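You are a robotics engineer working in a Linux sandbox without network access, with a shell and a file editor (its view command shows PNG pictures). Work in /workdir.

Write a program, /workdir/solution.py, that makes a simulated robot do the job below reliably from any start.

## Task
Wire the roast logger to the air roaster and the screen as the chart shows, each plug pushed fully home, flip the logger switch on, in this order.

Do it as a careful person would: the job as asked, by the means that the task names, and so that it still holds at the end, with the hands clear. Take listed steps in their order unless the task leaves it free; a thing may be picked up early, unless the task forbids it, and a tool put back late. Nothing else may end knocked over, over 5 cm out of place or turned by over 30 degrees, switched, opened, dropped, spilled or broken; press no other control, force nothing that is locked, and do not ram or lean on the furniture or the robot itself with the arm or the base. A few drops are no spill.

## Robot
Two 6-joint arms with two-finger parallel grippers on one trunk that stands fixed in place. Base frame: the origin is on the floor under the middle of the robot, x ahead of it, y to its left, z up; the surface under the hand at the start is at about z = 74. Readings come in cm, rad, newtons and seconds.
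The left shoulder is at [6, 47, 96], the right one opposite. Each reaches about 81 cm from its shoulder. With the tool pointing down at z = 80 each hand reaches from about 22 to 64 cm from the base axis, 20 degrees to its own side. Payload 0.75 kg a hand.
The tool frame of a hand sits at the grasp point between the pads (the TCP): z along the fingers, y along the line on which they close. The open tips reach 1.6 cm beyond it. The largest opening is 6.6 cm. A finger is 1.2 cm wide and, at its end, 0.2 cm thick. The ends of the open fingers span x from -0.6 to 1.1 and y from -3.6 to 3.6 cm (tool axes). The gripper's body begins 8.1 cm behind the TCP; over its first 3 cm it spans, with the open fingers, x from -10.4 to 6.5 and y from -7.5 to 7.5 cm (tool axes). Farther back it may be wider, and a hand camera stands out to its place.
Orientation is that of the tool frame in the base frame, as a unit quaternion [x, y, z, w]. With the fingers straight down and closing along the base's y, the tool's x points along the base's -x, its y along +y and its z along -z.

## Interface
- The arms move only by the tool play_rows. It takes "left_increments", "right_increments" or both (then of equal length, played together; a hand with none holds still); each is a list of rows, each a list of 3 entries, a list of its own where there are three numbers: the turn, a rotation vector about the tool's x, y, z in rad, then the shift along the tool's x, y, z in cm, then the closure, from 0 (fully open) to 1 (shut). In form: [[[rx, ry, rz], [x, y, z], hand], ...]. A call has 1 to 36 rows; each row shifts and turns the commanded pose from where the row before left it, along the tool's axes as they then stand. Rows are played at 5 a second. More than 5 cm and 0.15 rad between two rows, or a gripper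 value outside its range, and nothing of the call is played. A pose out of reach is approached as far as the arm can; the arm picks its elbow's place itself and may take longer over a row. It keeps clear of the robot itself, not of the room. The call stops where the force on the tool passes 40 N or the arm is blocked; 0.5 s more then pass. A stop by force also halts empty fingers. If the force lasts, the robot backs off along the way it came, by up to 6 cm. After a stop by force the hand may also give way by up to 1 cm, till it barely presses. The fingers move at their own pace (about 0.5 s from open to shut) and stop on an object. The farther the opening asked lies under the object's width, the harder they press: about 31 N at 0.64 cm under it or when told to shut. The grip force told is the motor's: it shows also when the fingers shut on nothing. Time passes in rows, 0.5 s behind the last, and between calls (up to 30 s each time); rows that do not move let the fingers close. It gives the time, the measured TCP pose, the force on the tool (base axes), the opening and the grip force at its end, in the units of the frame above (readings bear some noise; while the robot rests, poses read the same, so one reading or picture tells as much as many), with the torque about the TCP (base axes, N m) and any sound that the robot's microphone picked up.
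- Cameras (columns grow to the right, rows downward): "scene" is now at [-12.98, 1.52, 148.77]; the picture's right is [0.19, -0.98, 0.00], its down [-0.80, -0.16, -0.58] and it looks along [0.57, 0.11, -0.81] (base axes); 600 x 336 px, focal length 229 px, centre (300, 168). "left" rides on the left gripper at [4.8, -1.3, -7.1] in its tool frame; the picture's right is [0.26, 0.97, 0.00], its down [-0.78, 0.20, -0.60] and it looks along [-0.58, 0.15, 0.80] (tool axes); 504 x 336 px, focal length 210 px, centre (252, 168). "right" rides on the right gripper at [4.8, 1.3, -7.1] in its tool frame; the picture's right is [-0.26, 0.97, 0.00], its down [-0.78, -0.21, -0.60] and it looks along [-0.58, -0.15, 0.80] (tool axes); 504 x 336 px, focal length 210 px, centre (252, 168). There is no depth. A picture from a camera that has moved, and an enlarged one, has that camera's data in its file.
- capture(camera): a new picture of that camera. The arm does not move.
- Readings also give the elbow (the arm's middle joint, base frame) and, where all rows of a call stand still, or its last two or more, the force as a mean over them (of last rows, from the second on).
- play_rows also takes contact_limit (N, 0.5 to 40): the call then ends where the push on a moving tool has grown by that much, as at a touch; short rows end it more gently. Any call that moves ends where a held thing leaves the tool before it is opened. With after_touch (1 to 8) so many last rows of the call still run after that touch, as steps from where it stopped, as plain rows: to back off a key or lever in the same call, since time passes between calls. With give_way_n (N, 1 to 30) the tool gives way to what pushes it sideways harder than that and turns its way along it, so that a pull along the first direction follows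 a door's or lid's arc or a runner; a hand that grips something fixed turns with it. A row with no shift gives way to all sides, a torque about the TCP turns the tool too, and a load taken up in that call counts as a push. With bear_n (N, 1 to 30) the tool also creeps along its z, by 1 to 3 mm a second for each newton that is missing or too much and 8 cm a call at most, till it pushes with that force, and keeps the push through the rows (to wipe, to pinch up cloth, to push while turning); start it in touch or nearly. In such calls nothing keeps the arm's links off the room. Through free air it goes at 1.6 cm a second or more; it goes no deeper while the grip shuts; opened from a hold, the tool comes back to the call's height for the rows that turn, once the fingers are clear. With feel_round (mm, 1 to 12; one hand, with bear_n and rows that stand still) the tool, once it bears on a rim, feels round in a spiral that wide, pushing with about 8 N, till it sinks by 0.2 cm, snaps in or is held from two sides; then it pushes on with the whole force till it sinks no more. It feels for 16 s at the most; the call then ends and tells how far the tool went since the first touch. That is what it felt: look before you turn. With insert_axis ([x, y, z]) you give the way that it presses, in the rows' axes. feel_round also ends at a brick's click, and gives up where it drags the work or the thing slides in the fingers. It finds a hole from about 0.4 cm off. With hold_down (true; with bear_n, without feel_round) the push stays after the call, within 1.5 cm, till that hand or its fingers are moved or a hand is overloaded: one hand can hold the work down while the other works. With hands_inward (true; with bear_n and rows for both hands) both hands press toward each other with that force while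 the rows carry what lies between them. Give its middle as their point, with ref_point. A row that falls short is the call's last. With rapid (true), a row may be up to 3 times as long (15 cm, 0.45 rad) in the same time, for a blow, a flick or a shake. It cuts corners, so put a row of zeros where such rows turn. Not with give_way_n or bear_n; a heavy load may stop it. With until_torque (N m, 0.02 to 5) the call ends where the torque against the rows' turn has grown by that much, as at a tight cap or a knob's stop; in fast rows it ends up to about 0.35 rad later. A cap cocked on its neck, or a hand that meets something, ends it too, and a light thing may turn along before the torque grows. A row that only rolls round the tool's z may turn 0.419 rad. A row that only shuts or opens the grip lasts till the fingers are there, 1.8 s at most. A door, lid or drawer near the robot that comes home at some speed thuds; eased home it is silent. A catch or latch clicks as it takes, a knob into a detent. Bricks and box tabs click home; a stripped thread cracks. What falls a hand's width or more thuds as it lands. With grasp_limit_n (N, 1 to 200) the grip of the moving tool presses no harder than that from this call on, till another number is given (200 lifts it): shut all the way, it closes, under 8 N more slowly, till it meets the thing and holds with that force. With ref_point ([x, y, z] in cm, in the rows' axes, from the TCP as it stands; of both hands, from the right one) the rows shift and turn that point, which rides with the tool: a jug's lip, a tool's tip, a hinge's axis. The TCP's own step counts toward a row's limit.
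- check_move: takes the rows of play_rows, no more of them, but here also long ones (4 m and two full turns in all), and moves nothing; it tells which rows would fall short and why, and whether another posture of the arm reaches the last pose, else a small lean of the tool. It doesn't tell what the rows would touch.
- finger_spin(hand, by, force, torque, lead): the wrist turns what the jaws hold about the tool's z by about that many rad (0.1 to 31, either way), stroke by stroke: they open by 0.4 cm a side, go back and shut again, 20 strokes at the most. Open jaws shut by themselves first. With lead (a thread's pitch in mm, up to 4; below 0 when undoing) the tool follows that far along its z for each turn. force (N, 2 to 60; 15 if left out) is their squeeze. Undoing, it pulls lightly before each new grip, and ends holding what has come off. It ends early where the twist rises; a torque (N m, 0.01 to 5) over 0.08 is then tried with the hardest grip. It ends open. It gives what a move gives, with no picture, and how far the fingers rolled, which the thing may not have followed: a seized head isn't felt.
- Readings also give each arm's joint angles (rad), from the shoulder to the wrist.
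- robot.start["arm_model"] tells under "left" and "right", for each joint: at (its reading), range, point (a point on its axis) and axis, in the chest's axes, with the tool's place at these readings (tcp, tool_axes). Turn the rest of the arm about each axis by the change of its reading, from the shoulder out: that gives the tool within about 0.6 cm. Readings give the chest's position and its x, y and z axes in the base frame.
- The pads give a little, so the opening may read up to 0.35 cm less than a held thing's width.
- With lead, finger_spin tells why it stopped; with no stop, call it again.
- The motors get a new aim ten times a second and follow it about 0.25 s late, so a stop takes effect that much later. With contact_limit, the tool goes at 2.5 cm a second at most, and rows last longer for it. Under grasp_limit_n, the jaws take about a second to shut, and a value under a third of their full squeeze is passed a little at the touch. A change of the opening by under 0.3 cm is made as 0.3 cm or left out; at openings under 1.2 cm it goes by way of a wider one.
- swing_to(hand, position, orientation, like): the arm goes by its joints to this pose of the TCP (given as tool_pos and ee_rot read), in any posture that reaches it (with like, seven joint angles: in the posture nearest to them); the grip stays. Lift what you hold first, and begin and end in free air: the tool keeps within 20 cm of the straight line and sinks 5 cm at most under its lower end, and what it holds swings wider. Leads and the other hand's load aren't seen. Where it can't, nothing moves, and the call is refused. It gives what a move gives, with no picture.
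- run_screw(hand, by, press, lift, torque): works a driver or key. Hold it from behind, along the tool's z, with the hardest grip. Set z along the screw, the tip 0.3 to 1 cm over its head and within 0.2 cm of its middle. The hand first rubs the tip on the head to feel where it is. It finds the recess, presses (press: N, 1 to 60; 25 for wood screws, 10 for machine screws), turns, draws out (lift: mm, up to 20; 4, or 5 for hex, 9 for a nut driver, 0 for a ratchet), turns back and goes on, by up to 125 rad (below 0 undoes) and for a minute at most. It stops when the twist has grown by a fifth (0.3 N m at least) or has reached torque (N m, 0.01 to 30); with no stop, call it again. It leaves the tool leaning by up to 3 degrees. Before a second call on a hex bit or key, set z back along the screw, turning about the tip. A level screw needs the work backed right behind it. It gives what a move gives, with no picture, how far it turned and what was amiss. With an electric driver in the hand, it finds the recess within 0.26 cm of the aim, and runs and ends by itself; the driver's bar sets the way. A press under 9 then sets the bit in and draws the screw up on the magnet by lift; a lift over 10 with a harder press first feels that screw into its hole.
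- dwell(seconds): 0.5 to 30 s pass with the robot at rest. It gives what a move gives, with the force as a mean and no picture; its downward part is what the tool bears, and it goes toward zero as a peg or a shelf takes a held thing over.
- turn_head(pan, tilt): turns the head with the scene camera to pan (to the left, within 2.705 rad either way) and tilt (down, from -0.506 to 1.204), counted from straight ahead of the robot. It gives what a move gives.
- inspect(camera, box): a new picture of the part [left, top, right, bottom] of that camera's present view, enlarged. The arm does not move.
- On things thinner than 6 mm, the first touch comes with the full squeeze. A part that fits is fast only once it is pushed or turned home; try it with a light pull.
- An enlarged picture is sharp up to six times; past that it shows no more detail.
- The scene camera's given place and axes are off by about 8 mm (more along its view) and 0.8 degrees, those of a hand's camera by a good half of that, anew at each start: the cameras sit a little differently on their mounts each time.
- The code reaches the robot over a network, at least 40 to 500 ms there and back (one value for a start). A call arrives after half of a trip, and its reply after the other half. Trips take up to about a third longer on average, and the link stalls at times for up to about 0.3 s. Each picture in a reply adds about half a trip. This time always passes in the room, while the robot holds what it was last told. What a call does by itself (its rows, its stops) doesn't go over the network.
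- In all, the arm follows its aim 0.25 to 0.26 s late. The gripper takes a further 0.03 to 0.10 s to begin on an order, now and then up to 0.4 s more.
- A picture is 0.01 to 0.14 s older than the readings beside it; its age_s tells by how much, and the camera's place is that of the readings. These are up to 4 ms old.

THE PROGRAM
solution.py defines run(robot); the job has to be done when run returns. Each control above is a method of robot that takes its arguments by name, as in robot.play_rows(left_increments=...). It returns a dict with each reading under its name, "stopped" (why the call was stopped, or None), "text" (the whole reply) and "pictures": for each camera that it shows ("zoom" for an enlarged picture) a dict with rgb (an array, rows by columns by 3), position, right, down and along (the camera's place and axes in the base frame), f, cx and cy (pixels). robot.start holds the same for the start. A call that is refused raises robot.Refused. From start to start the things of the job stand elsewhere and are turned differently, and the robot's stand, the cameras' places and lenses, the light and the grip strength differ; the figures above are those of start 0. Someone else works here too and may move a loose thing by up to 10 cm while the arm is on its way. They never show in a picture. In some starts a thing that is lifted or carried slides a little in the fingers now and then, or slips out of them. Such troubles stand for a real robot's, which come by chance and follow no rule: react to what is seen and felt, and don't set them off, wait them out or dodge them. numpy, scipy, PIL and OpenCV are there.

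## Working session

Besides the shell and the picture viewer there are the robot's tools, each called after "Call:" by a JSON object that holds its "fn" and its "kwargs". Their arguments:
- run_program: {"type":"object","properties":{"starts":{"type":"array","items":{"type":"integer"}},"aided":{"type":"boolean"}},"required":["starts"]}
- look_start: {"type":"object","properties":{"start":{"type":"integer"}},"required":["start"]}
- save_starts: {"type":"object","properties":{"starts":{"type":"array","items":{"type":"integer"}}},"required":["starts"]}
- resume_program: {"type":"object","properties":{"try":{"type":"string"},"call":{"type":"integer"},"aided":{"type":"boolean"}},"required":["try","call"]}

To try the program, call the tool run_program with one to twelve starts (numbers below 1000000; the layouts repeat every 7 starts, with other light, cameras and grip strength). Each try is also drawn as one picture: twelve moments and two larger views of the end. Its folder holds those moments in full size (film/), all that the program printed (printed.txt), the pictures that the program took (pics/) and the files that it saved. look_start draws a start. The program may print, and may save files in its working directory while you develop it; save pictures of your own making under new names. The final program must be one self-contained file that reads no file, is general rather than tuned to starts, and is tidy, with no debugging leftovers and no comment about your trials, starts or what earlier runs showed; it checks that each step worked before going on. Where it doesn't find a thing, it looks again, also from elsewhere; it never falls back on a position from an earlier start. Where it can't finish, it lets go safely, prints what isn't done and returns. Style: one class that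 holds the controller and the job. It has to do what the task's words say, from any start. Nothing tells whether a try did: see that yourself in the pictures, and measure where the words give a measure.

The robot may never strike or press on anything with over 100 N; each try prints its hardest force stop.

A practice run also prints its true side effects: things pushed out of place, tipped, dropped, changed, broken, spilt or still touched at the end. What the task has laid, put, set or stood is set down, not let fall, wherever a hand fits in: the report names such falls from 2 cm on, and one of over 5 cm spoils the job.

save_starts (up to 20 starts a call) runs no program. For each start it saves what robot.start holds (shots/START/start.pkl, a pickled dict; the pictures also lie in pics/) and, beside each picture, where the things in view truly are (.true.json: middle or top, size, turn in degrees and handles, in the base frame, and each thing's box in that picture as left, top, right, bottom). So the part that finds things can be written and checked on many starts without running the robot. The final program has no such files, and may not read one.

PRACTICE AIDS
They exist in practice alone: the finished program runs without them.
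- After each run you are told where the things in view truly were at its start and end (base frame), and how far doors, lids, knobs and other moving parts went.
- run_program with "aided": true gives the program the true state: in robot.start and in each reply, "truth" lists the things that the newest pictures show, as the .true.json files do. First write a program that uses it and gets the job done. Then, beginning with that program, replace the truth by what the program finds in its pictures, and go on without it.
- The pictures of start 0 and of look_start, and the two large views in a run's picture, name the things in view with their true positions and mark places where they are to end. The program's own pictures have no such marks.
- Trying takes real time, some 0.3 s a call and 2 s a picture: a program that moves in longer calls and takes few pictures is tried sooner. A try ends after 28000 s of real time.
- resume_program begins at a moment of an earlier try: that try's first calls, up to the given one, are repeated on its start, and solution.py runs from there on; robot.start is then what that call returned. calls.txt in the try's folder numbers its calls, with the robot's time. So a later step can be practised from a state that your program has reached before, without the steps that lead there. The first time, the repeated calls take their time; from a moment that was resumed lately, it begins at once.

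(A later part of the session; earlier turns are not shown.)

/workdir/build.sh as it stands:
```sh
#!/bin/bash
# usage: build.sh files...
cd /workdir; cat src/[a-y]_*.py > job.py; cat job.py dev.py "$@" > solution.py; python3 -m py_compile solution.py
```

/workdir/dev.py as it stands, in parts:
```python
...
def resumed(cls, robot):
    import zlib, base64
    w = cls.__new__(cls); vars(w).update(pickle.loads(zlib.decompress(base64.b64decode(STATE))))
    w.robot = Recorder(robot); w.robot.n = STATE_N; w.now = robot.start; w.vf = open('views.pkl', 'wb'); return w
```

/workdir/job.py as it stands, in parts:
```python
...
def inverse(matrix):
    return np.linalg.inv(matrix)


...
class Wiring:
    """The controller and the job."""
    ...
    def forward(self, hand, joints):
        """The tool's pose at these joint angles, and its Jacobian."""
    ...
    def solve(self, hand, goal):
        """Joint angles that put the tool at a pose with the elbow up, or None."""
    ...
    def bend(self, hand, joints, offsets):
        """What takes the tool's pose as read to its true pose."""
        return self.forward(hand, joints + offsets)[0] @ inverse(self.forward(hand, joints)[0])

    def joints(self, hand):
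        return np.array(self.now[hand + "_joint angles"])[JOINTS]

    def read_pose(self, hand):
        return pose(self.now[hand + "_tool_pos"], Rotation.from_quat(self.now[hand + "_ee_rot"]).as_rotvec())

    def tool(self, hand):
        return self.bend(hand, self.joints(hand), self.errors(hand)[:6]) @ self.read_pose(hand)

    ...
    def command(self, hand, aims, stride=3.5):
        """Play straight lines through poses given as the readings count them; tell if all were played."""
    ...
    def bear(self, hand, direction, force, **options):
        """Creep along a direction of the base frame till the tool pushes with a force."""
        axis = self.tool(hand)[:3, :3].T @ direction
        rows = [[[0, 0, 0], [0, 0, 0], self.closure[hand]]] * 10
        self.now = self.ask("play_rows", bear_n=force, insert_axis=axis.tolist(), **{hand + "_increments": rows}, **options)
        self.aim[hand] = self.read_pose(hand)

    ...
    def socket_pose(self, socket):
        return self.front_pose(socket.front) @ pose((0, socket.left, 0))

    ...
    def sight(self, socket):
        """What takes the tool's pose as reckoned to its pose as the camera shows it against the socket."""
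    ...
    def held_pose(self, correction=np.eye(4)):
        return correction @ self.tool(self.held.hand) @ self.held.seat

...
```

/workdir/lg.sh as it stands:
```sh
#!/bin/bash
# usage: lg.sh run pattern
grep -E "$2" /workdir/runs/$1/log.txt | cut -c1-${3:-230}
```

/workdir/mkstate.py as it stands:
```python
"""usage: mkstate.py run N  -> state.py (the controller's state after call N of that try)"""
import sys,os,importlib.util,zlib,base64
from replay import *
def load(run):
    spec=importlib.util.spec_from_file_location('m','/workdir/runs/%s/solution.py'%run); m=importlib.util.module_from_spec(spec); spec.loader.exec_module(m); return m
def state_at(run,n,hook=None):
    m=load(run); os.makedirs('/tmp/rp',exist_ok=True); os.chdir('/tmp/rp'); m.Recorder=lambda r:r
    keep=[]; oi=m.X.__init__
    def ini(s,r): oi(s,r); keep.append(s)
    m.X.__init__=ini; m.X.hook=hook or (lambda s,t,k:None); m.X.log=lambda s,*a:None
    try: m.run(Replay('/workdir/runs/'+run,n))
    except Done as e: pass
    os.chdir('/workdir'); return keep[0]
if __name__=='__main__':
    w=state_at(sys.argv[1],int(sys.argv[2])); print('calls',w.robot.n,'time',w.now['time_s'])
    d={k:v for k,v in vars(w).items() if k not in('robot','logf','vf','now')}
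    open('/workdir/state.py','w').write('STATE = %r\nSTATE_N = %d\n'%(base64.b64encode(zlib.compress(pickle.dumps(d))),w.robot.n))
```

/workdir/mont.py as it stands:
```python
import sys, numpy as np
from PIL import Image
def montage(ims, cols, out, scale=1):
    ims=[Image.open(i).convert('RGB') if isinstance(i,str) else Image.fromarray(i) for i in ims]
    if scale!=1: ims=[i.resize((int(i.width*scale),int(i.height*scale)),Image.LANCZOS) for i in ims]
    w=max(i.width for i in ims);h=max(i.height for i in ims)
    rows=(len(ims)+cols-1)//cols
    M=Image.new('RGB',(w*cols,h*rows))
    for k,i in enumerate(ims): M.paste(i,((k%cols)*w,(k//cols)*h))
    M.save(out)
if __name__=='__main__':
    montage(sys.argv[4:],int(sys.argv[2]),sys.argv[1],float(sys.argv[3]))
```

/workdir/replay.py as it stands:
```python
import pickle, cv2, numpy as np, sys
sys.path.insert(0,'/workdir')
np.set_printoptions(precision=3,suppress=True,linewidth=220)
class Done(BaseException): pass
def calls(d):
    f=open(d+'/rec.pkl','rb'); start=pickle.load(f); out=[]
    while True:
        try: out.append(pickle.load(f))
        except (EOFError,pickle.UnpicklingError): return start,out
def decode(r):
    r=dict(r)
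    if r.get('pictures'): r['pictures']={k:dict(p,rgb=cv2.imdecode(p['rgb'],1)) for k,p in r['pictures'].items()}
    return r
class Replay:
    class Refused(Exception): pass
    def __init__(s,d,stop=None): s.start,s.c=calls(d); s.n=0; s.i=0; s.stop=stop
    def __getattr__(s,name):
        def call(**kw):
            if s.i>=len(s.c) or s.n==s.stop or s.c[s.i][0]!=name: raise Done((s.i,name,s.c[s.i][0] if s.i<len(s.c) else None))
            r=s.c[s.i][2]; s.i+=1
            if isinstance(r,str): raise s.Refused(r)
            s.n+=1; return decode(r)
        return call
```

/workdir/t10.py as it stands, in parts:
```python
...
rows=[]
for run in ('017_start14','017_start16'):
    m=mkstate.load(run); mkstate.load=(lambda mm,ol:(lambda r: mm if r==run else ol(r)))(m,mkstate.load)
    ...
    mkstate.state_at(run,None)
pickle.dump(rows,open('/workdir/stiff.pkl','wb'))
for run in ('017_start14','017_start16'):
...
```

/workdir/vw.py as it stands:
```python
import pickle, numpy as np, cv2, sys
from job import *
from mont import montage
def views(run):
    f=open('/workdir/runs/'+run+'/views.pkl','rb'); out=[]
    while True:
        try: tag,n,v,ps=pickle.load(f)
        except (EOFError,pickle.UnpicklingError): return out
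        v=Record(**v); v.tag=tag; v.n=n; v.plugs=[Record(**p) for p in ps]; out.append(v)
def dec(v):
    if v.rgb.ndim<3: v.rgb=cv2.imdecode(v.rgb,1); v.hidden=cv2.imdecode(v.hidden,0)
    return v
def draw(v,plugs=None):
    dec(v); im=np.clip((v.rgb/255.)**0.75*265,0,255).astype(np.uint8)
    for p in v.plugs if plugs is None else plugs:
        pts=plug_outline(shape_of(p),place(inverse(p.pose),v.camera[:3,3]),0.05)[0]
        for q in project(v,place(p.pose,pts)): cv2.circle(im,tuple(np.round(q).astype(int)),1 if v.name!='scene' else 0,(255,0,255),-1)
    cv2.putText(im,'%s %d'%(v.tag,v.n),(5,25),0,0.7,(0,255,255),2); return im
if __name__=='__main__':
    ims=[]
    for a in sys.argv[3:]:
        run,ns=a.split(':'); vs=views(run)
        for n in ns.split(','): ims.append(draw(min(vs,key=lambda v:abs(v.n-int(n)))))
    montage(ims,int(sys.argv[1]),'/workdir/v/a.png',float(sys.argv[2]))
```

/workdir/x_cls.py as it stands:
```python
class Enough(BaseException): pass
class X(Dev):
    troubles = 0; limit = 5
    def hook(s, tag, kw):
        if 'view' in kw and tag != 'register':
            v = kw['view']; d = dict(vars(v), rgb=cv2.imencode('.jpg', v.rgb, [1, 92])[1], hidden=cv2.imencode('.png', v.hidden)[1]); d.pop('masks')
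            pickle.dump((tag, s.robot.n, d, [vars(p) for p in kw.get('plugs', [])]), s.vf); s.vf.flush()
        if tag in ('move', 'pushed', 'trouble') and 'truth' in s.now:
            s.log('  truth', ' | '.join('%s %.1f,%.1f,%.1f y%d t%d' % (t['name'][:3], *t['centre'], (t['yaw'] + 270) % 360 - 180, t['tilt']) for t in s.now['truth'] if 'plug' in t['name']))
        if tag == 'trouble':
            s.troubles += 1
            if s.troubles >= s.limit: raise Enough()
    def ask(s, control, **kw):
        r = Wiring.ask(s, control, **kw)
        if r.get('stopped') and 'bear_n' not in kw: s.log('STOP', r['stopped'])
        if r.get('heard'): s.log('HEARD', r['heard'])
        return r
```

```bash
cd /workdir; sed -e "s/('017_start14','017_start16')/('014_start14','014_start16')/g; s/stiff.pkl/stiff14.pkl/" t10.py > t10b.py; grep -n "def command" -A16 runs/014_start16/solution.py | head -40; grep -n "def push" -A42 runs/014_start16/solution.py | head -80; python3 t10b.py >/dev/null 2>&1; python3 - <<'E'
import pickle,numpy as np
np.set_printoptions(precision=2,suppress=True,linewidth=220)
r=pickle.load(open('/workdir/stiff14.pkl','rb'))
k=0
for x in r:
    if x['W'][0]<-0.17 and x['held']:
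        print(x['run'][-2:],x['hand'][0],x['n'],'e',x['e'][:3],x['e'][3:]*100,'F',x['W'][:3]*100,'T',x['W'][3:],'dq',x['dq']*100,'tau',x['tau']); k+=1
        if k>45: break
E
```

```text
490:    def command(self, hand, aims, stride=3.5):
491-        """Play straight lines through poses given as the readings count them; tell if all were played."""
492-        rows, start = [], self.aim[hand]
493-        for aim in aims:
494-            rows += self.rows_to(hand, start, aim, stride)
495-            start = aim
496-        rows += [[[0, 0, 0], [0, 0, 0], self.closure[hand]]] * 3
497-        self.parked.discard(hand)
498-        for first in range(0, len(rows), 36):
499-            self.now = self.robot.play_rows(**{hand + "_increments": rows[first:first + 36]})
500-            self.heard += self.now.get("heard", "")
501-            if self.now["stopped"]:
502-                self.aim[hand] = self.read_pose(hand)
503-                return False
504-        self.aim[hand] = start
505-        return True
506-
--
1526:    def command(s, hand, aims, stride=3.5):
1527-        ok = Wiring.command(s, hand, aims, stride)
1528-        if not ok: s.log('STOP', s.now['stopped'])
1529-        if s.now.get('heard'): s.log('HEARD', s.now['heard'])
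1530-        return ok
1531-def run(robot):
1532-    w = X(Recorder(robot)); w.vf = open('views.pkl', 'wb')
1533-    try: w.do_job()
1534-    except Exception: print(traceback.format_exc()[-900:])
1535-    print('time', w.now['time_s'])
1304:    def push_home(self, socket, correction, free):
1305-        """Push the plug straight in; gives how far its body then stands from the front."""
1306-        hand, nose = self.held.hand, shape_of(socket).nose[0]
1307-
1308-        def stuck_outside(force):
1309-            self.note("depth", p=self.held_in(socket, correction)[:3, 3])
1310-            return force >= 14 and self.held_in(socket, correction)[0, 3] < 0.2 - nose
1311-
1312-        self.press(hand, self.held.seat[:3, 3], self.socket_pose(socket)[:3, 0], free, range(6, 40, 4), stuck_outside)
1313-        return -self.held_in(socket, self.sight(socket))[0, 3]
1314-
1315-    def grip_again(self, socket, grip):
1316-        """Take a fresh grip on a plug that sits in its socket."""
1317-        hand = self.held.hand
1318-        plug = Record(colour=self.held.colour, pose=self.tool(hand) @ self.held.seat)
1319-        self.set_opening(hand, shape_of(plug).body[1] + 0.8)
1320-        self.held = None
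1321-        for back in (1.5, 0.5, 0):
1322-            self.nudge(hand, plug.pose @ grip @ pose((0, 0, -back)) @ inverse(self.tool(hand)))
1323-        self.shut_on(hand, plug)
1324-
1325-    def plug_in(self, socket, grip):
1326-        """Carry the held plug to its socket, push it home and let go."""
1327-        hand, nose, home = self.held.hand, shape_of(socket).nose[0], self.socket_pose(socket)
1328-
1329-        def before(gap, up=0.0):
1330-            return home @ pose((-nose - gap, 0, up)) @ inverse(self.held.seat)
1331-
1332-        self.measure_hold()
1333-        self.travel(hand, before(7, 3.5), before(6, 0.5), before(4))
1334-        for offset in ((0, 0), (0, 0.08), (0.1, -0.05), (-0.1, -0.05)):
1335-            correction, free = self.line_up(socket, (2.5, 1.5, 0.8, 0.3, -0.4), np.array(offset))
1336-            for attempt in range(3):
1337-                gap = self.push_home(socket, correction, free)
1338-                self.note("pushed", gap=gap, heard=self.heard)
1339-                if gap < (0.4 if "snap" in self.heard else 0.15):
1340-                    socket.done = True
1341-                    self.let_go(hand)
1342-                    return
1343-                if gap > nose - 0.3:
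1344-                    break
1345-                self.grip_again(socket, grip)
1346-            else:
14 r 75 e [ 4.47 -3.75  1.41] [ 0.51 -6.3  -6.43] F [-21.   -3.9   1.6] T [-0.05  0.39  0.03] dq [-8.81 -1.71 -0.11 -5.29 -2.98  0.91] tau [-6.22 -2.28 -5.47 -2.15 -3.02  0.03]
14 r 76 e [ 5.39 -4.61  1.74] [ 0.65 -7.49 -7.76] F [-29.4  -8.2   1.5] T [0.06 0.22 0.02] dq [-10.77  -2.29   0.16  -6.19  -3.68   0.87] tau [-7.42 -3.62 -8.19 -2.68 -4.43 -0.01]
14 l 110 e [2.63 1.99 1.53] [-0.45 -6.29  3.14] F [-24.9   4.2  -0.1] T [-0.1   0.09 -0.12] dq [-5.2  -1.41 -1.85 -5.27 -2.04  2.13] tau [-3.78 -3.96 -8.91 -1.68 -3.63  0.08]
14 l 111 e [3.07 2.55 1.78] [-0.43 -6.62  3.56] F [-21.5   0.1  -0.3] T [ 0.1   0.52 -0.01] dq [-6.62 -1.7  -2.21 -5.02 -1.95  0.87] tau [-4.79 -3.72 -7.55 -1.82 -3.01  0.07]
14 l 112 e [3.71 2.85 2.41] [-1.31 -8.48  4.14] F [-29.    3.   -2.8] T [ 0.01  0.21 -0.07] dq [-7.73 -2.57 -2.59 -5.61 -2.8   0.99] tau [ -5.2   -6.01 -10.93  -2.18  -4.18   0.08]
14 l 141 e [0.83 0.39 0.13] [ 0.34 -1.8  -1.02] F [-17.9   4.6   7.5] T [-0.16 -0.21 -0.05] dq [-1.38  0.63 -1.17 -1.62 -1.25 -0.96] tau [-1.11  0.87 -4.78 -0.63 -2.37 -0.02]
14 l 145 e [2.25 1.44 1.58] [-0.7  -6.01  1.83] F [-18.9   1.   -3.6] T [ 0.04  0.16 -0.05] dq [-4.22 -1.48 -2.22 -4.02 -1.99  1.08] tau [-2.91 -4.79 -8.   -1.21 -2.88  0.07]
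14 l 146 e [2.9  1.72 1.94] [-1.29 -7.98  2.4 ] F [-25.8   2.1   0.3] T [ 0.16  0.17 -0.06] dq [-5.24 -1.68 -2.8  -5.33 -3.17  1.96] tau [-3.61 -4.06 -9.57 -1.37 -3.83  0.12]
14 l 147 e [3.45 2.06 2.4 ] [-1.39 -9.61  2.6 ] F [-30.2   0.2   0.5] T [0.17 0.4  0.05] dq [-6.22 -2.23 -3.26 -6.46 -3.71  2.14] tau [ -5.15  -4.69 -10.96  -1.9   -4.32   0.04]
14 l 148 e [3.92 2.19 2.87] [ -2.04 -10.73   2.61] F [-34.5   3.8   0.6] T [-0.14  0.28 -0.08] dq [-7.   -2.76 -3.97 -5.96 -4.    1.05] tau [ -4.37  -5.29 -12.79  -2.01  -5.02   0.03]
14 l 159 e [2.06 0.95 1.34] [-1.44 -6.02  1.67] F [-18.6   2.5   1.3] T [0.02 0.43 0.18] dq [-3.27 -1.02 -2.11 -3.3  -2.86  1.5 ] tau [-1.94 -2.64 -6.95 -1.19 -3.23 -0.15]
14 l 160 e [2.36 1.61 1.36] [-1.54 -6.31  3.29] F [-22.6   1.6   1. ] T [-0.02  0.28 -0.05] dq [-4.69 -1.02 -2.09 -3.65 -3.1   2.03] tau [-3.3  -3.14 -8.13 -1.34 -3.47  0.05]
14 l 161 e [2.91 1.72 1.91] [-1.59 -7.88  2.84] F [-26.1   1.4   0.3] T [0.09 0.26 0.  ] dq [-5.25 -1.56 -2.98 -4.25 -3.24  1.41] tau [-3.94 -4.02 -9.55 -1.54 -4.04  0.04]
14 l 162 e [3.27 1.77 2.44] [-2.18 -8.93  3.61] F [-24.9   1.9  -2.1] T [0.16 0.59 0.16] dq [-5.62 -2.2  -3.67 -4.26 -3.03  1.82] tau [ -3.33  -5.38 -10.23  -1.62  -4.36  -0.07]
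14 l 163 e [3.41 2.37 2.56] [-2.22 -8.93  4.56] F [-27.    1.9  -3.9] T [ 0.    0.31 -0.01] dq [-6.8  -2.47 -3.49 -3.96 -3.06  1.38] tau [ -3.85  -6.22 -11.12  -1.67  -4.37   0.01]
14 l 194 e [2.43 0.85 2.12] [-3.39 -5.    1.83] F [-18.4  13.8  -3.4] T [-0.07  0.22  0.11] dq [-3.47 -2.83 -0.06 -2.42 -3.04  0.44] tau [-1.86 -5.89 -6.82 -1.92 -4.19 -0.12]
14 l 196 e [4.9  2.72 3.07] [-4.23 -8.03  5.34] F [-19.8   4.   -1.2] T [0.39 0.39 0.31] dq [-7.88 -4.25  0.64 -4.72 -4.83  1.05] tau [-6.75 -3.86 -4.83 -2.56 -2.98 -0.06]
14 l 197 e [6.22 3.84 3.51] [-4.91 -9.88  6.93] F [-26.9   8.7  -0.6] T [0.43 0.46 0.42] dq [-10.37  -6.01   3.27  -6.34  -7.38   1.84] tau [-7.68 -4.88 -6.71 -3.14 -4.48 -0.13]
14 l 198 e [7.   5.73 3.  ] [-2.27 -8.5  10.56] F [-22.3  -1.7  -2.8] T [0.25 0.57 0.16] dq [-12.87  -6.13   4.94  -6.89  -5.59   2.44] tau [-10.68  -4.44  -4.69  -3.58  -2.11   0.  ]
14 r 252 e [ 5.31 -3.58  2.35] [ 3.05 -8.81 -5.98] F [-26.1  -8.8  -0.2] T [-0.29  0.48 -0.15] dq [-9.07 -4.28  2.59 -5.35 -6.68  0.3 ] tau [-7.09 -4.62 -7.24 -2.72 -4.77 -0.06]
14 r 253 e [ 5.91 -5.25  1.86] [ 0.95 -7.42 -9.03] F [-24.9  -3.7  -1.9] T [-0.16  0.24 -0.09] dq [-11.38  -4.56   4.52  -5.84  -5.67   0.99] tau [-8.91 -4.7  -6.32 -3.   -3.64 -0.04]
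14 l 287 e [2.18 1.26 1.69] [-0.82 -5.97  2.35] F [-18.9   0.5  -2.1] T [-0.19  0.2  -0.13] dq [-3.73 -1.45 -3.08 -2.66 -1.33  0.95] tau [-2.28 -4.15 -7.93 -0.96 -2.99  0.05]
14 l 288 e [2.58 1.27 2.16] [-1.45 -7.3   2.46] F [-19.8   0.1  -3. ] T [ 0.04  0.41 -0.02] dq [-4.1  -2.01 -3.68 -2.38 -1.73  0.57] tau [-2.46 -4.97 -8.73 -1.01 -3.42  0.05]
14 r 73 e [ 2.71 -1.83  1.05] [ 0.54 -4.42 -3.09] F [-18.4  -6.7   2.7] T [-0.06  0.05 -0.16] dq [-4.78 -0.95 -0.74 -3.71 -1.7   0.64] tau [-3.97 -1.44 -4.83 -1.58 -2.88 -0.12]
16 r 73 e [ 2.71 -1.83  1.05] [ 0.54 -4.42 -3.09] F [-18.4  -6.7   2.7] T [-0.06  0.05 -0.16] dq [-4.78 -0.95 -0.74 -3.71 -1.7   0.64] tau [-3.97 -1.44 -4.83 -1.58 -2.88 -0.12]
14 r 74 e [ 3.73 -2.6   1.56] [ 0.91 -6.16 -4.41] F [-23.2 -11.2   1.2] T [ 0.16  0.2  -0.02] dq [-6.66 -1.76 -0.5  -5.12 -2.55  1.01] tau [-3.97 -3.35 -7.34 -2.04 -4.02 -0.08]
16 r 74 e [ 3.73 -2.6   1.56] [ 0.91 -6.16 -4.41] F [-23.2 -11.2   1.2] T [ 0.16  0.2  -0.02] dq [-6.66 -1.76 -0.5  -5.12 -2.55  1.01] tau [-3.97 -3.35 -7.34 -2.04 -4.02 -0.08]
14 r 91 e [ 4.64 -3.74  1.99] [ 1.02 -7.21 -6.61] F [-20.8  -5.   -3. ] T [-0.05  0.42 -0.03] dq [-8.84 -2.72  0.25 -6.07 -3.09  1.68] tau [-5.66 -5.1  -7.04 -2.39 -3.23 -0.01]
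16 r 91 e [ 4.64 -3.74  1.99] [ 1.02 -7.21 -6.61] F [-20.8  -5.   -3. ] T [-0.05  0.42 -0.03] dq [-8.84 -2.72  0.25 -6.07 -3.09  1.68] tau [-5.66 -5.1  -7.04 -2.39 -3.23 -0.01]
14 r 92 e [ 5.33 -4.91  1.85] [ 0.01 -7.24 -8.56] F [-18.9   4.2   2.1] T [-0.31  0.41 -0.14] dq [-10.8   -2.77   0.88  -6.97  -2.88   2.03] tau [-9.05 -0.95 -3.07 -2.48 -1.49 -0.01]
16 r 92 e [ 5.33 -4.91  1.85] [ 0.01 -7.24 -8.56] F [-18.9   4.2   2.1] T [-0.31  0.41 -0.14] dq [-10.8   -2.77   0.88  -6.97  -2.88   2.03] tau [-9.05 -0.95 -3.07 -2.48 -1.49 -0.01]
14 l 125 e [2.49 1.41 1.68] [-0.69 -6.18  1.78] F [-18.4   0.7  -1.2] T [-0.04  0.49  0.13] dq [-4.45 -1.19 -3.15 -3.98 -1.58  0.73] tau [-2.75 -3.79 -7.45 -1.28 -2.75 -0.13]
16 l 125 e [2.49 1.41 1.68] [-0.69 -6.18  1.78] F [-18.4   0.7  -1.2] T [-0.04  0.49  0.13] dq [-4.45 -1.19 -3.15 -3.98 -1.58  0.73] tau [-2.75 -3.79 -7.45 -1.28 -2.75 -0.13]
14 l 126 e [2.88 1.87 2.01] [-0.73 -7.54  2.68] F [-20.9   0.3  -3. ] T [0.06 0.42 0.01] dq [-5.43 -1.74 -3.11 -5.68 -2.12  2.15] tau [-3.48 -5.02 -8.78 -1.29 -3.12  0.02]
16 l 126 e [2.88 1.87 2.01] [-0.73 -7.54  2.68] F [-20.9   0.3  -3. ] T [0.06 0.42 0.01] dq [-5.43 -1.74 -3.11 -5.68 -2.12  2.15] tau [-3.48 -5.02 -8.78 -1.29 -3.12  0.02]
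14 l 127 e [3.34 2.33 2.21] [-1.01 -8.5   3.24] F [-29.4   2.5  -1.3] T [-0.22  0.1  -0.07] dq [-6.72 -1.82 -3.44 -6.06 -2.83  1.89] tau [ -4.01  -5.2  -11.27  -1.6   -3.94  -0.03]
16 l 127 e [3.34 2.33 2.21] [-1.01 -8.5   3.24] F [-29.4   2.5  -1.3] T [-0.22  0.1  -0.07] dq [-6.72 -1.82 -3.44 -6.06 -2.83  1.89] tau [ -4.01  -5.2  -11.27  -1.6   -3.94  -0.03]
14 l 158 e [3.22 1.94 1.19] [-0.96 -4.73  3.06] F [-20.7  13.1   3.1] T [-0.18  0.16  0.06] dq [-5.24 -1.03 -0.52 -3.67 -2.37  0.  ] tau [-3.42 -1.92 -5.13 -1.79 -3.77 -0.14]
16 l 158 e [3.22 1.94 1.19] [-0.96 -4.73  3.06] F [-20.7  13.1   3.1] T [-0.18  0.16  0.06] dq [-5.24 -1.03 -0.52 -3.67 -2.37  0.  ] tau [-3.42 -1.92 -5.13 -1.79 -3.77 -0.14]
14 l 177 e [6.16 4.89 2.85] [-1.38 -8.35  8.36] F [-20.3   2.1  -5.2] T [0.06 0.51 0.03] dq [-11.06  -5.25   3.55  -7.27  -4.44   1.86] tau [-8.09 -6.1  -6.03 -3.14 -2.4  -0.  ]
16 l 177 e [6.16 4.89 2.85] [-1.38 -8.35  8.36] F [-20.3   2.1  -5.2] T [0.06 0.51 0.03] dq [-11.06  -5.25   3.55  -7.27  -4.44   1.86] tau [-8.09 -6.1  -6.03 -3.14 -2.4  -0.  ]
14 l 210 e [2.79 2.03 1.54] [-0.82 -6.11  3.05] F [-17.6   0.8  -2. ] T [-0.01  0.44  0.04] dq [-5.72 -1.16 -2.4  -4.44 -2.1   1.01] tau [-3.53 -3.99 -6.93 -1.42 -2.61 -0.04]
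16 l 210 e [2.79 2.03 1.54] [-0.82 -6.11  3.05] F [-17.6   0.8  -2. ] T [-0.01  0.44  0.04] dq [-5.72 -1.16 -2.4  -4.44 -2.1   1.01] tau [-3.53 -3.99 -6.93 -1.42 -2.61 -0.04]
14 l 211 e [3.48 2.38 2.  ] [-1.28 -7.93  3.73] F [-24.4   2.3  -3.7] T [-0.02  0.36 -0.02] dq [-6.85 -1.53 -3.06 -5.59 -2.83  1.57] tau [-4.4  -5.89 -9.89 -1.75 -3.69  0.01]
16 l 211 e [3.48 2.38 2.  ] [-1.28 -7.93  3.73] F [-24.4   2.3  -3.7] T [-0.02  0.36 -0.02] dq [-6.85 -1.53 -3.06 -5.59 -2.83  1.57] tau [-4.4  -5.89 -9.89 -1.75 -3.69  0.01]
14 l 212 e [3.58 3.12 1.99] [-1.11 -7.28  5.06] F [-24.8   0.6  -1.8] T [-0.05  0.46 -0.03] dq [-8.23 -1.82 -2.6  -4.96 -2.46  0.97] tau [-5.28 -4.92 -9.2  -1.87 -3.38  0.  ]
```

```bash
cd /workdir; cat > t10.py <<'E'
import sys,pickle,numpy as np
import mkstate
from replay import *
rows=[]
for run in sys.argv[1:]:
    m=mkstate.load(run); mkstate.load=(lambda mm,ol:(lambda r: mm if r==run else ol(r)))(m,mkstate.load)
    oc=m.Wiring.command
    def cmd(s,hand,aims,stride=3.5,oc=oc,m=m,run=run):
        ok=oc(s,hand,aims,stride)
        if ok and s.held and s.held.hand==hand:
            R=s.read_pose(hand); A=s.aim[hand]; q=s.solve(hand,R); qa=s.solve(hand,A)
            if q is not None and qa is not None:
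                T,J=s.forward(hand,q)
                W=np.r_[np.array(s.now[hand+'_force'])/100,s.now[hand+'_torque']]
                rows.append(dict(run=run,hand=hand,q=q,dq=qa-q,J=J,n=s.robot.n,W=W,p=R[:3,3],e=A[:3,3]-R[:3,3]))
        return ok
    m.Wiring.command=cmd
    mkstate.state_at(run,None)
pickle.dump(rows,open('/workdir/stiff.pkl','wb'))
E
python3 t10.py 014_start14 014_start16 >/dev/null 2>&1; python3 - <<'E'
import pickle,numpy as np
np.set_printoptions(precision=2,suppress=True,linewidth=220)
r=pickle.load(open('/workdir/stiff.pkl','rb'))
seen=set(); X=[];Y=[]; base=None; last=None
for x in r:
    if x['p'][0]<49 or x['p'][2]<78: base=None; continue
    if np.linalg.norm(x['e'])<1.0 and x['W'][0]>-0.12 and x['e'][0]>0: base=x; continue
    if base is None or base['hand']!=x['hand'] or x['n']-base['n']>9: continue
    dW=x['W']-base['W']; dW[3:]=0
    if dW[0]>-0.06: continue
    key=(x['run'],x['n'])
    tau=-x['J'].T@dW; dq=x['dq']-base['dq']; X.append(tau); Y.append(dq)
    if len(X)<40: print(x['run'][-2:],x['hand'][0],x['n'],dW[:3]*100,tau,dq*100)
X=np.array(X);Y=np.array(Y); print(len(X))
for j in range(6):
    c=X[:,j]@Y[:,j]/(X[:,j]@X[:,j]); k2=X[:,j]@Y[:,j]/(Y[:,j]@Y[:,j]); print(j,'k %.1f  %.1f'%(1/c,k2),'res %.3f'%np.std(Y[:,j]-c*X[:,j]))
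E
```

```text
14 r 71 [-9.6 -7.5  4.8] [-0.32  0.79 -2.37 -0.27 -2.02 -0.  ] [-0.9   0.41 -0.65 -0.34 -1.39 -0.38]
14 r 74 [-10.8  -1.   -2.3] [-3.65 -2.73 -3.44 -1.22 -1.41 -0.  ] [-5.99 -0.98 -1.48 -2.64 -1.27  0.32]
14 r 75 [-14.9  -0.1  -0.7] [-5.61 -2.17 -3.66 -1.68 -1.62 -0.  ] [-8.05 -1.18 -1.65 -4.05 -1.98  0.65]
14 r 76 [-23.3  -4.4  -0.8] [-6.83 -3.7  -6.57 -2.26 -3.2  -0.  ] [-10.    -1.31  -2.2   -4.73  -2.41   0.44]
14 l 109 [-6.  -2.  -7.5] [-2.27 -4.5  -3.72 -0.89 -0.74  0.  ] [-2.84 -1.51 -1.24 -2.73 -0.33  2.1 ]
14 l 110 [-14.4  -0.5  -5.2] [-3.47 -4.66 -6.07 -1.35 -1.91 -0.  ] [-4.   -1.6  -1.41 -4.06 -1.    2.9 ]
14 l 111 [-11.   -4.6  -5.4] [-4.6  -3.94 -4.23 -1.38 -0.85  0.  ] [-5.39 -1.75 -2.02 -3.6  -0.89  1.48]
14 l 112 [-18.5  -1.7  -7.9] [-4.95 -6.56 -7.95 -1.84 -2.3  -0.  ] [-6.46 -2.38 -2.73 -4.   -1.7   1.5 ]
14 l 141 [-12.    1.4   6.5] [-1.47  1.24 -2.68 -0.49 -1.46 -0.  ] [-0.64  0.39 -0.4  -0.95 -1.49  0.11]
14 l 143 [-9.5 -0.7  1. ] [-1.98 -0.89 -2.96 -0.63 -1.09 -0.  ] [-1.64 -1.16 -1.11 -2.43 -2.07  1.81]
14 l 144 [-9.4 -0.3 -4.9] [-1.78 -3.77 -4.65 -0.76 -1.41 -0.  ] [-2.1  -1.84 -1.37 -3.2  -2.44  1.92]
14 l 145 [-13.   -2.2  -4.6] [-3.29 -4.03 -5.52 -1.09 -1.59 -0.  ] [-3.43 -1.47 -1.75 -3.17 -2.24  2.06]
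14 l 146 [-19.9  -1.1  -0.7] [-3.99 -3.22 -7.02 -1.33 -2.46 -0.  ] [-4.41 -1.5  -2.52 -4.39 -3.43  2.96]
14 l 147 [-24.3  -3.   -0.5] [-5.65 -3.65 -8.2  -1.72 -2.75 -0.  ] [-5.34 -1.84 -3.2  -5.38 -4.    3.08]
14 l 148 [-28.6   0.6  -0.4] [ -4.75  -4.5  -10.28  -1.75  -3.76  -0.  ] [-6.09 -2.19 -4.12 -4.67 -4.31  1.86]
14 l 157 [-11.9   1.7   3.5] [-1.31 -0.13 -3.45 -0.52 -1.7  -0.  ] [-1.35  0.37 -1.6  -2.66 -1.01  1.76]
14 l 158 [-16.8   0.7   2.7] [-2.63 -1.17 -5.23 -0.92 -2.28 -0.  ] [-2.39 -0.19 -2.02 -2.72 -1.63  1.43]
14 l 159 [-18.6   0.8   0.3] [-2.9  -2.61 -6.56 -1.1  -2.67 -0.  ] [-3.14 -0.78 -2.36 -3.13 -2.9   1.13]
14 l 160 [-22.6  -0.1   0. ] [-4.02 -3.28 -7.89 -1.43 -3.12 -0.  ] [-4.53 -0.72 -2.48 -3.4  -3.09  1.63]
14 l 161 [-26.1  -0.3  -0.7] [-4.73 -4.13 -9.29 -1.66 -3.6  -0.  ] [-5.07 -1.1  -3.51 -3.9  -3.28  0.97]
14 l 192 [-6.9  6.   4.4] [-0.38  1.3  -0.78 -0.12 -1.49 -0.  ] [-0.64 -0.02  0.64 -0.63 -1.89 -0.26]
14 l 194 [-8.5  2.1 -5.4] [-2.86 -4.57 -3.58 -1.42 -1.27 -0.  ] [-2.82 -2.61  0.13 -3.82 -2.92  1.38]
14 l 196 [-9.9 -7.7 -3.2] [-8.01 -2.06 -1.13 -2.16  0.45  0.  ] [-7.21 -2.66 -1.8  -5.53 -3.74  1.32]
14 l 197 [-17.   -3.   -2.6] [-9.05 -3.02 -2.95 -2.7  -0.94  0.  ] [-9.71 -3.26 -1.4  -6.67 -5.46  1.55]
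14 l 198 [-12.4 -13.4  -4.8] [-11.85  -2.65  -1.01  -3.03   1.2    0.  ] [-12.24  -2.41  -1.82  -6.91  -2.79   1.43]
14 l 283 [-8.5  2.4  5.7] [ 0.01  1.2  -1.99 -0.12 -1.24 -0.  ] [-0.44  0.47 -0.73  0.04 -0.42 -0.67]
14 l 285 [-6.4  0.4 -3. ] [-0.62 -2.45 -3.3  -0.35 -1.16 -0.  ] [-1.55 -1.06 -0.94 -0.33 -1.89 -1.09]
14 l 286 [-7.7  0.2 -3.5] [-0.88 -2.89 -3.91 -0.43 -1.36 -0.  ] [-2.29 -1.52 -1.1  -0.68 -2.4  -0.21]
14 l 287 [-12.6  -0.5  -3.1] [-1.82 -3.45 -5.57 -0.68 -1.97 -0.  ] [-3.07 -1.7  -2.02 -1.14 -2.5  -0.23]
14 l 288 [-13.5  -0.9  -4. ] [-2.12 -4.01 -6.11 -0.75 -2.09 -0.  ] [-3.41 -2.13 -2.73 -0.75 -2.92 -0.65]
14 r 71 [-8.2 -5.   1. ] [-0.94 -0.96 -2.65 -0.53 -1.58  0.  ] [-0.95  0.5  -1.44 -0.47  0.55 -0.02]
16 r 71 [-8.2 -5.   1. ] [-0.94 -0.96 -2.65 -0.53 -1.58  0.  ] [-0.95  0.5  -1.44 -0.47  0.55 -0.02]
14 r 72 [-6.4 -1.5 -0.5] [-1.81 -1.22 -1.92 -0.66 -0.87  0.  ] [-2.27  0.1  -0.96 -1.11  0.32 -0.08]
16 r 72 [-6.4 -1.5 -0.5] [-1.81 -1.22 -1.92 -0.66 -0.87  0.  ] [-2.27  0.1  -0.96 -1.11  0.32 -0.08]
14 r 73 [-14.   -3.   -0.2] [-4.08 -2.1  -3.85 -1.42 -1.83  0.  ] [-4.25 -0.59 -1.41 -2.09 -0.71 -0.13]
16 r 73 [-14.   -3.   -0.2] [-4.08 -2.1  -3.85 -1.42 -1.83  0.  ] [-4.25 -0.59 -1.41 -2.09 -0.71 -0.13]
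14 r 74 [-18.8  -7.5  -1.7] [-3.93 -4.08 -6.43 -1.72 -3.12  0.  ] [-6.13 -1.09 -1.72 -3.33 -1.41  0.13]
16 r 74 [-18.8  -7.5  -1.7] [-3.93 -4.08 -6.43 -1.72 -3.12  0.  ] [-6.13 -1.09 -1.72 -3.33 -1.41  0.13]
14 r 91 [-10.8   3.1  -8.8] [-5.57 -6.13 -4.6  -1.92 -0.91  0.  ] [-7.96 -2.45 -0.8  -4.1  -1.8   1.25]
108
0 k 79.1  75.3 res 0.011
1 k 241.7  184.8 res 0.008
2 k 256.6  222.3 res 0.008
3 k 46.4  40.9 res 0.010
4 k 115.2  65.4 res 0.014
5 k -0.2  -0.0 res 0.013
```

```bash
cd /workdir; python3 mkstate.py 017_start14 150 2>&1 | tail -1; cat > x_a.py <<'E'
K = np.array([78., 210, 240, 43, 80, 30])
def run(robot):
    w = resumed(X, robot); hand = w.held.hand
    so = min(w.sockets, key=lambda s: np.linalg.norm(w.socket_pose(s)[:3, 3] - w.tool(hand)[:3, 3]))
    S = w.socket_pose(so)
    def press(f, go):
        q = w.joints(hand); J = w.forward(hand, q)[1]; push = f * S[:3, 0]
        lever = w.held_pose()[:3, 3] - w.tool(hand)[:3, 3]
        dq = J.T @ np.r_[push, np.cross(lever, push)] / 100 / K
        dq += np.linalg.solve(J, np.r_[go * S[:3, 0], 0, 0, 0])
        w.command(hand, [w.bend(hand, q, dq) @ w.read_pose(hand)], 1.5)
    def show(f):
        v = w.robot.capture(camera=hand); t = [t for t in v['truth'] if 'plug' in t['name'] and np.linalg.norm(np.array(t['centre']) - w.tool(hand)[:3, 3]) < 3]
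        print(f, '%.0fs' % w.now['time_s'], (inverse(S) @ w.held_pose())[:3, 3], 'F', np.array(w.now[hand + '_force']), 'T', np.array(w.now[hand + '_torque']), w.heard, [(x['centre'], x['yaw'], x['tilt']) for x in t], str(w.now['stopped'])[20:90])
    with np.printoptions(precision=2, suppress=True, linewidth=200):
        w.heard = ''; show(0)
        for f in (8, 12, 16, 20, 24, 28, 32):
            press(f, 0.3); show(f)
            if w.heard: break
        press(0, 0); show(0)
        print((inverse(S) @ w.held_pose(w.sight(so)))[:3, 3])
E
./build.sh state.py x_cls.py x_a.py
```

```text
calls 150 time 337.7
```

Call:
{"fn": "resume_program", "kwargs": {"try": "017_start14", "call": 150, "aided": true}}

```text
start 14: the program ran to its end; ended at 364 s after 18 calls; force stops 7, the hardest at 40 N; side effects: log red lead b is still touched; picture: runs/018_start14/film.png
truly, at the start (base frame, cm): green lead middle [28.8, 42.0, 74.3]; green plug middle [43.9, 37.7, 74.6], turned -124.0 degrees; green plug middle [38.3, 29.5, 74.6], turned -124.0 degrees; yellow lead middle [33.4, 1.8, 74.3]; yellow plug middle [47.8, 8.1, 74.6], turned -85.0 degrees; yellow plug middle [48.7, -1.9, 74.6], turned -85.0 degrees; red lead middle [33.2, 22.8, 74.3]; red plug middle [49.0, 28.0, 74.6], turned -105.0 degrees; red plug middle [46.4, 18.3, 74.6], turned -105.0 degrees; black lead middle [30.0, -14.2, 74.3]; black plug middle [37.9, -4.8, 74.7], turned -64.0 degrees; black plug middle [42.2, -13.8, 74.7], turned -64.0 degrees; blue lead middle [34.3, -31.0, 74.3]; blue plug middle [47.2, -30.0, 74.7], turned -108.0 degrees; blue plug middle [44.1, -39.5, 74.7], turned -108.0 degrees; logger switch middle [58.0, -12.3, 82.6], turned to 8.0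 degrees (shut 8.0, open -8.0)
truly, at the end (base frame, cm): green lead middle [27.8, 42.9, 74.3]; green plug middle [31.3, 26.4, 74.6], turned -154.0 degrees; yellow lead middle [35.7, -1.5, 75.1]; yellow plug middle [47.8, 8.1, 74.6], turned -85.0 degrees; yellow plug middle [52.5, -8.5, 78.2], turned -90.0 degrees; red lead middle [38.7, 11.0, 75.9]; red plug middle [52.1, 1.5, 78.2], turned -91.0 degrees; black lead middle [30.0, -14.2, 74.3]; black plug middle [37.9, -4.8, 74.7], turned -64.0 degrees; black plug middle [42.2, -13.8, 74.7], turned -64.0 degrees; blue lead middle [34.3, -31.0, 74.3]; blue plug middle [47.2, -30.0, 74.7], turned -108.0 degrees; blue plug middle [44.1, -39.5, 74.7], turned -108.0 degrees; logger switch middle [58.0, -12.3, 82.6], turned to 8.0 degrees (shut 8.0, open -8.0); wiring chart middle [83.0, -8.9, 91.3], turned -89.0 degrees
truly, parts that move: logger switch turns from 8 (shut) to -8 (open) degrees: 8 at the start, 8 to 8 on the way, 8 at the end
0 338s [-1.25 -0.14  0.19] F [ 0.2 -0.9  2.1] T [-0.04  0.06  0.03]  [([51.5, 1.5, 78.0], -90.0, 93)] 
8 342s [-1.22 -0.26  0.17] F [-21.4  17.2  -0.1] T [-0.17 -0.07 -0.03]  [([51.5, 1.5, 78.1], -90.0, 93)] 
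12 344s [-1.19 -0.31  0.18] F [-27.6  18.7   1. ] T [-0.28  0.03 -0.06]  [([51.5, 1.5, 78.1], -90.0, 93)] 
16 347s [-1.17 -0.36  0.16] F [-32.   18.    1.6] T [-0.36  0.16 -0.01]  [([51.5, 1.5, 78.1], -90.0, 93)] 
20 349s [-1.19 -0.15  0.21] F [-10.1  13.    0.8] T [-0.15 -0.08  0.08]  [([51.5, 1.5, 78.1], -90.0, 93)] ft hand): the force on the tool passed its limit at 40 N (the readings
24 353s [-1.03 -0.33  0.55] F [-7.6 12.   1.3] T [-0.37 -0.05 -0.19]  [([51.5, 1.5, 78.1], -90.0, 93)] ft hand): the arm was blocked; the commanded pose is now the measured 
28 356s [-0.58 -0.2   0.56] F [-11.6  15.5   0.4] T [-0.23 -0.18 -0.01]  [([52.0, 1.5, 78.3], -91.0, 88)] eft hand): the arm was blocked; the commanded pose is now the measured
32 360s [-0.34 -0.29  0.76] F [0.  0.6 2.8] T [-0.25 -0.05 -0.04]  [([52.1, 1.5, 78.2], -91.0, 89)] eft hand): the arm was blocked; the commanded pose is now the measured
0 362s [-0.49 -0.12  0.45] F [-9.1 11.6  1. ] T [-0.18 -0.09 -0.04]  [([52.1, 1.5, 78.2], -91.0, 89)] 
[-0.56 -0.01  0.21]
```

```bash
cd /workdir; python3 mkstate.py 017_start14 148 2>&1 | tail -1; cat > x_a.py <<'E'
K = np.array([78., 210, 240, 43, 80, 30])
def run(robot):
    w = resumed(X, robot); hand = w.held.hand
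    so = min(w.sockets, key=lambda s: np.linalg.norm(w.socket_pose(s)[:3, 3] - w.tool(hand)[:3, 3]))
    S = w.socket_pose(so)
    lag = w.solve(hand, w.aim[hand]) - w.solve(hand, w.read_pose(hand))
    def press(f, go, A):
        q = w.joints(hand); J = w.forward(hand, q)[1]
        lever = w.held_pose()[:3, 3] - w.tool(hand)[:3, 3]
        aims = []
        for y, z in ((0, 0), (0, 1), (0, -1), (1, -1), (1, 1), (-1, 1), (-1, -1), (0, 0))[:8 if A else 1]:
            push = S[:3, :3] @ (f, A * y, A * z)
            dq = lag + J.T @ np.r_[push, np.cross(lever, push)] / 100 / K + np.linalg.solve(J, np.r_[go * S[:3, 0], 0, 0, 0])
            aims.append(w.bend(hand, q, dq) @ w.read_pose(hand))
        w.command(hand, aims, 0.8)
    def show(f):
        v = w.robot.capture(camera=hand); t = [t for t in v['truth'] if 'plug' in t['name'] and np.linalg.norm(np.array(t['centre']) - w.tool(hand)[:3, 3]) < 3]
        print(f, '%.0fs' % w.now['time_s'], (inverse(S) @ w.held_pose())[:3, 3], 'F', np.array(w.now[hand + '_force']), 'T', np.array(w.now[hand + '_torque']), w.heard, [(x['centre'], x['yaw'], x['tilt']) for x in t], str(w.now['stopped'])[20:90])
    with np.printoptions(precision=2, suppress=True, linewidth=200):
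        w.heard = ''; show(0); print(lag * 100, w.aim[hand][:3, 3] - w.read_pose(hand)[:3, 3])
        w.bear(hand, S[:3, 0], 8, feel_round=4); show('feel')
        for f in (0, 5, 10, 15, 20, 24, 28):
            press(f, 0.1, 3 * (f > 0)); show(f)
            if w.heard: break
        press(0, 0, 0); show(0)
        print((inverse(S) @ w.held_pose(w.sight(so)))[:3, 3])
E
./build.sh state.py x_cls.py x_a.py
```

```text
calls 148 time 331.4
```

Call:
{"fn": "resume_program", "kwargs": {"try": "017_start14", "call": 148, "aided": true}}

```text
start 14: the program ran to its end; ended at 372 s after 18 calls; force stops 7, the hardest at 40 N; side effects: log red lead b is still touched; picture: runs/019_start14/film.png
truly, at the start (base frame, cm): green lead middle [28.8, 42.0, 74.3]; green plug middle [43.9, 37.7, 74.6], turned -124.0 degrees; green plug middle [38.3, 29.5, 74.6], turned -124.0 degrees; yellow lead middle [33.4, 1.8, 74.3]; yellow plug middle [47.8, 8.1, 74.6], turned -85.0 degrees; yellow plug middle [48.7, -1.9, 74.6], turned -85.0 degrees; red lead middle [33.2, 22.8, 74.3]; red plug middle [49.0, 28.0, 74.6], turned -105.0 degrees; red plug middle [46.4, 18.3, 74.6], turned -105.0 degrees; black lead middle [30.0, -14.2, 74.3]; black plug middle [37.9, -4.8, 74.7], turned -64.0 degrees; black plug middle [42.2, -13.8, 74.7], turned -64.0 degrees; blue lead middle [34.3, -31.0, 74.3]; blue plug middle [47.2, -30.0, 74.7], turned -108.0 degrees; blue plug middle [44.1, -39.5, 74.7], turned -108.0 degrees; logger switch middle [58.0, -12.3, 82.6], turned to 8.0 degrees (shut 8.0, open -8.0)
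truly, at the end (base frame, cm): green lead middle [27.8, 42.9, 74.3]; green plug middle [31.3, 26.4, 74.6], turned -154.0 degrees; yellow lead middle [35.7, -1.5, 75.1]; yellow plug middle [47.8, 8.1, 74.6], turned -85.0 degrees; yellow plug middle [52.5, -8.5, 78.2], turned -90.0 degrees; red lead middle [38.8, 10.9, 75.9]; red plug middle [52.5, 1.5, 78.2], turned -91.0 degrees; black lead middle [30.0, -14.2, 74.3]; black plug middle [37.9, -4.8, 74.7], turned -64.0 degrees; black plug middle [42.2, -13.8, 74.7], turned -64.0 degrees; blue lead middle [34.3, -31.0, 74.3]; blue plug middle [47.2, -30.0, 74.7], turned -108.0 degrees; blue plug middle [44.1, -39.5, 74.7], turned -108.0 degrees; logger switch middle [58.0, -12.3, 82.6], turned to 8.0 degrees (shut 8.0, open -8.0); wiring chart middle [83.0, -8.9, 91.3], turned -89.0 degrees
truly, parts that move: logger switch turns from 8 (shut) to -8 (open) degrees: 8 at the start, 8 to 8 on the way, 8 at the end
0 331s [-2.03 -0.09  0.08] F [-9.8 11.9  2.3] T [-0.18  0.05  0.04]  [([50.6, 1.5, 78.1], -90.0, 90)] 
[-0.49  0.59 -1.1   1.16  0.19 -1.23] [ 0.16  0.02 -0.1 ]
feel 337s [-1.48 -0.19 -0.1 ] F [ 4.5 -8.7  3.4] T [-0.06 -0.07 -0.01]  [([51.1, 1.4, 78.0], -89.0, 91)] eft hand): the force on the tool passed its limit at 40 N (the reading
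0 339s [-1.47 -0.23 -0.09] F [-11.1  14.5   1.4] T [-0.05 -0.13  0.07]  [([51.1, 1.4, 78.0], -90.0, 91)] 
5 346s [-1.18 -0.18 -0.03] F [-6.3  0.9  3. ] T [0.   0.25 0.13]  [([51.5, 1.5, 78.1], -90.0, 92)] 
10 353s [-0.71 -0.25  0.06] F [-15.3   7.9  -1.3] T [-0.25  0.03  0.02]  [([51.9, 1.5, 78.2], -90.0, 91)] 
15 360s [-0.47 -0.31  0.03] F [-13.9  -4.5   3.7] T [-0.02  0.27  0.25]  [([52.1, 1.5, 78.2], -91.0, 91)] 
20 363s [-0.48 -0.14  0.06] F [-4.2  6.5  3. ] T [-0.22 -0.07 -0.08]  [([52.1, 1.5, 78.2], -91.0, 90)] ft hand): the force on the tool passed its limit at 40 N (the readings
24 368s [-0.08 -0.17  0.19] F [-9.5 14.7 -0.4] T [-0.2  -0.11 -0.08] snap [([52.5, 1.5, 78.2], -91.0, 90)] eft hand): the arm was blocked; the commanded pose is now the measured
0 370s [-0.11 -0.13  0.13] F [-13.2  16.    0.2] T [-0.17 -0.13  0.06] snap [([52.5, 1.5, 78.2], -91.0, 90)] 
[-0.12 -0.02  0.04]
```

```bash
cd /workdir; python3 vw.py 3 0.9 017_start16:190,193,342,345,313,316,362,357,355; ./lg.sh 017_start16 'truth' 400 | grep -E '^\[(186|193|309|322|338|360|362) '
```

```text
[186 408s]   truth gre 52.5,33.9,78.2 y2 t90 | gre 46.0,34.1,74.6 y25 t90 | yel 52.5,28.9,78.2 y1 t90 | yel 48.9,-0.9,74.6 y-22 t90 | red 52.5,24.0,78.2 y1 t90 | red 48.9,15.6,74.6 y5 t90 | bla 52.6,6.5,78.2 y1 t90 | bla 44.0,11.6,75.1 y92 t70 | blu 45.7,-22.7,74.7 y-5 t90 | blu 44.8,-32.6,74.7 y-5 t90
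[193 427s]   truth gre 52.5,33.9,78.2 y2 t90 | gre 46.0,34.1,74.6 y25 t90 | yel 52.5,28.9,78.2 y1 t90 | yel 48.9,-0.9,74.6 y-22 t90 | red 52.5,24.0,78.2 y1 t90 | red 48.9,15.6,74.6 y5 t90 | bla 52.6,6.5,78.2 y1 t90 | bla 43.9,11.5,75.1 y95 t74 | blu 45.7,-22.7,74.7 y-5 t90 | blu 44.8,-32.6,74.7 y-5 t90
[309 706s]   truth gre 52.5,33.9,78.2 y2 t90 | gre 46.0,34.1,74.6 y25 t90 | yel 52.5,28.9,78.2 y1 t90 | yel 52.5,-8.5,78.2 y0 t90 | red 52.5,24.0,78.2 y1 t90 | red 52.5,1.5,78.2 y0 t90 | bla 52.6,6.5,78.2 y0 t91 | bla 44.2,11.7,75.1 y90 t72 | blu 45.7,-22.7,74.7 y-5 t90 | blu 44.8,-32.6,74.7 y-5 t90
[322 736s]   truth gre 52.5,33.9,78.3 y1 t88 | gre 45.7,29.8,80.3 y28 t70 | yel 52.5,28.9,78.2 y1 t90 | yel 52.5,-8.5,78.2 y0 t90 | red 52.5,24.0,78.2 y1 t90 | red 52.5,1.5,78.2 y0 t90 | bla 52.6,6.5,78.2 y0 t91 | bla 44.2,11.7,75.1 y90 t72 | blu 45.7,-22.7,74.7 y-5 t90 | blu 44.8,-32.6,74.7 y-5 t90
[338 762s]   truth gre 52.5,34.0,78.2 y0 t90 | gre 43.2,29.8,74.6 y31 t90 | yel 52.5,28.9,78.2 y1 t90 | yel 52.5,-8.5,78.2 y0 t90 | red 52.5,24.0,78.2 y1 t90 | red 52.5,1.5,78.2 y0 t90 | bla 52.6,6.5,78.2 y0 t91 | bla 44.2,11.7,75.1 y90 t72 | blu 45.7,-22.7,74.7 y-5 t90 | blu 44.8,-32.6,74.7 y-5 t90
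[360 814s]   truth gre 52.5,34.0,78.2 y0 t90 | gre 43.2,29.8,74.6 y31 t90 | yel 52.5,28.9,78.2 y1 t90 | yel 52.5,-8.5,78.2 y0 t90 | red 52.5,24.0,78.2 y1 t90 | red 52.5,1.5,78.2 y0 t90 | bla 52.6,6.5,78.2 y0 t90 | bla 35.5,-4.9,75.1 y1 t86 | blu 45.7,-22.7,74.7 y-5 t90 | blu 44.8,-32.6,74.7 y-5 t90
[362 822s]   truth gre 52.5,34.0,78.2 y0 t90 | gre 43.2,29.8,74.6 y31 t90 | yel 52.5,28.9,78.2 y1 t90 | yel 52.5,-8.5,78.2 y0 t90 | red 52.5,24.0,78.2 y1 t90 | red 52.5,1.5,78.2 y0 t90 | bla 52.6,6.5,78.2 y0 t90 | bla 35.5,-4.9,75.1 y1 t86 | blu 45.7,-22.7,74.7 y-5 t90 | blu 44.8,-32.6,74.7 y-5 t90
```

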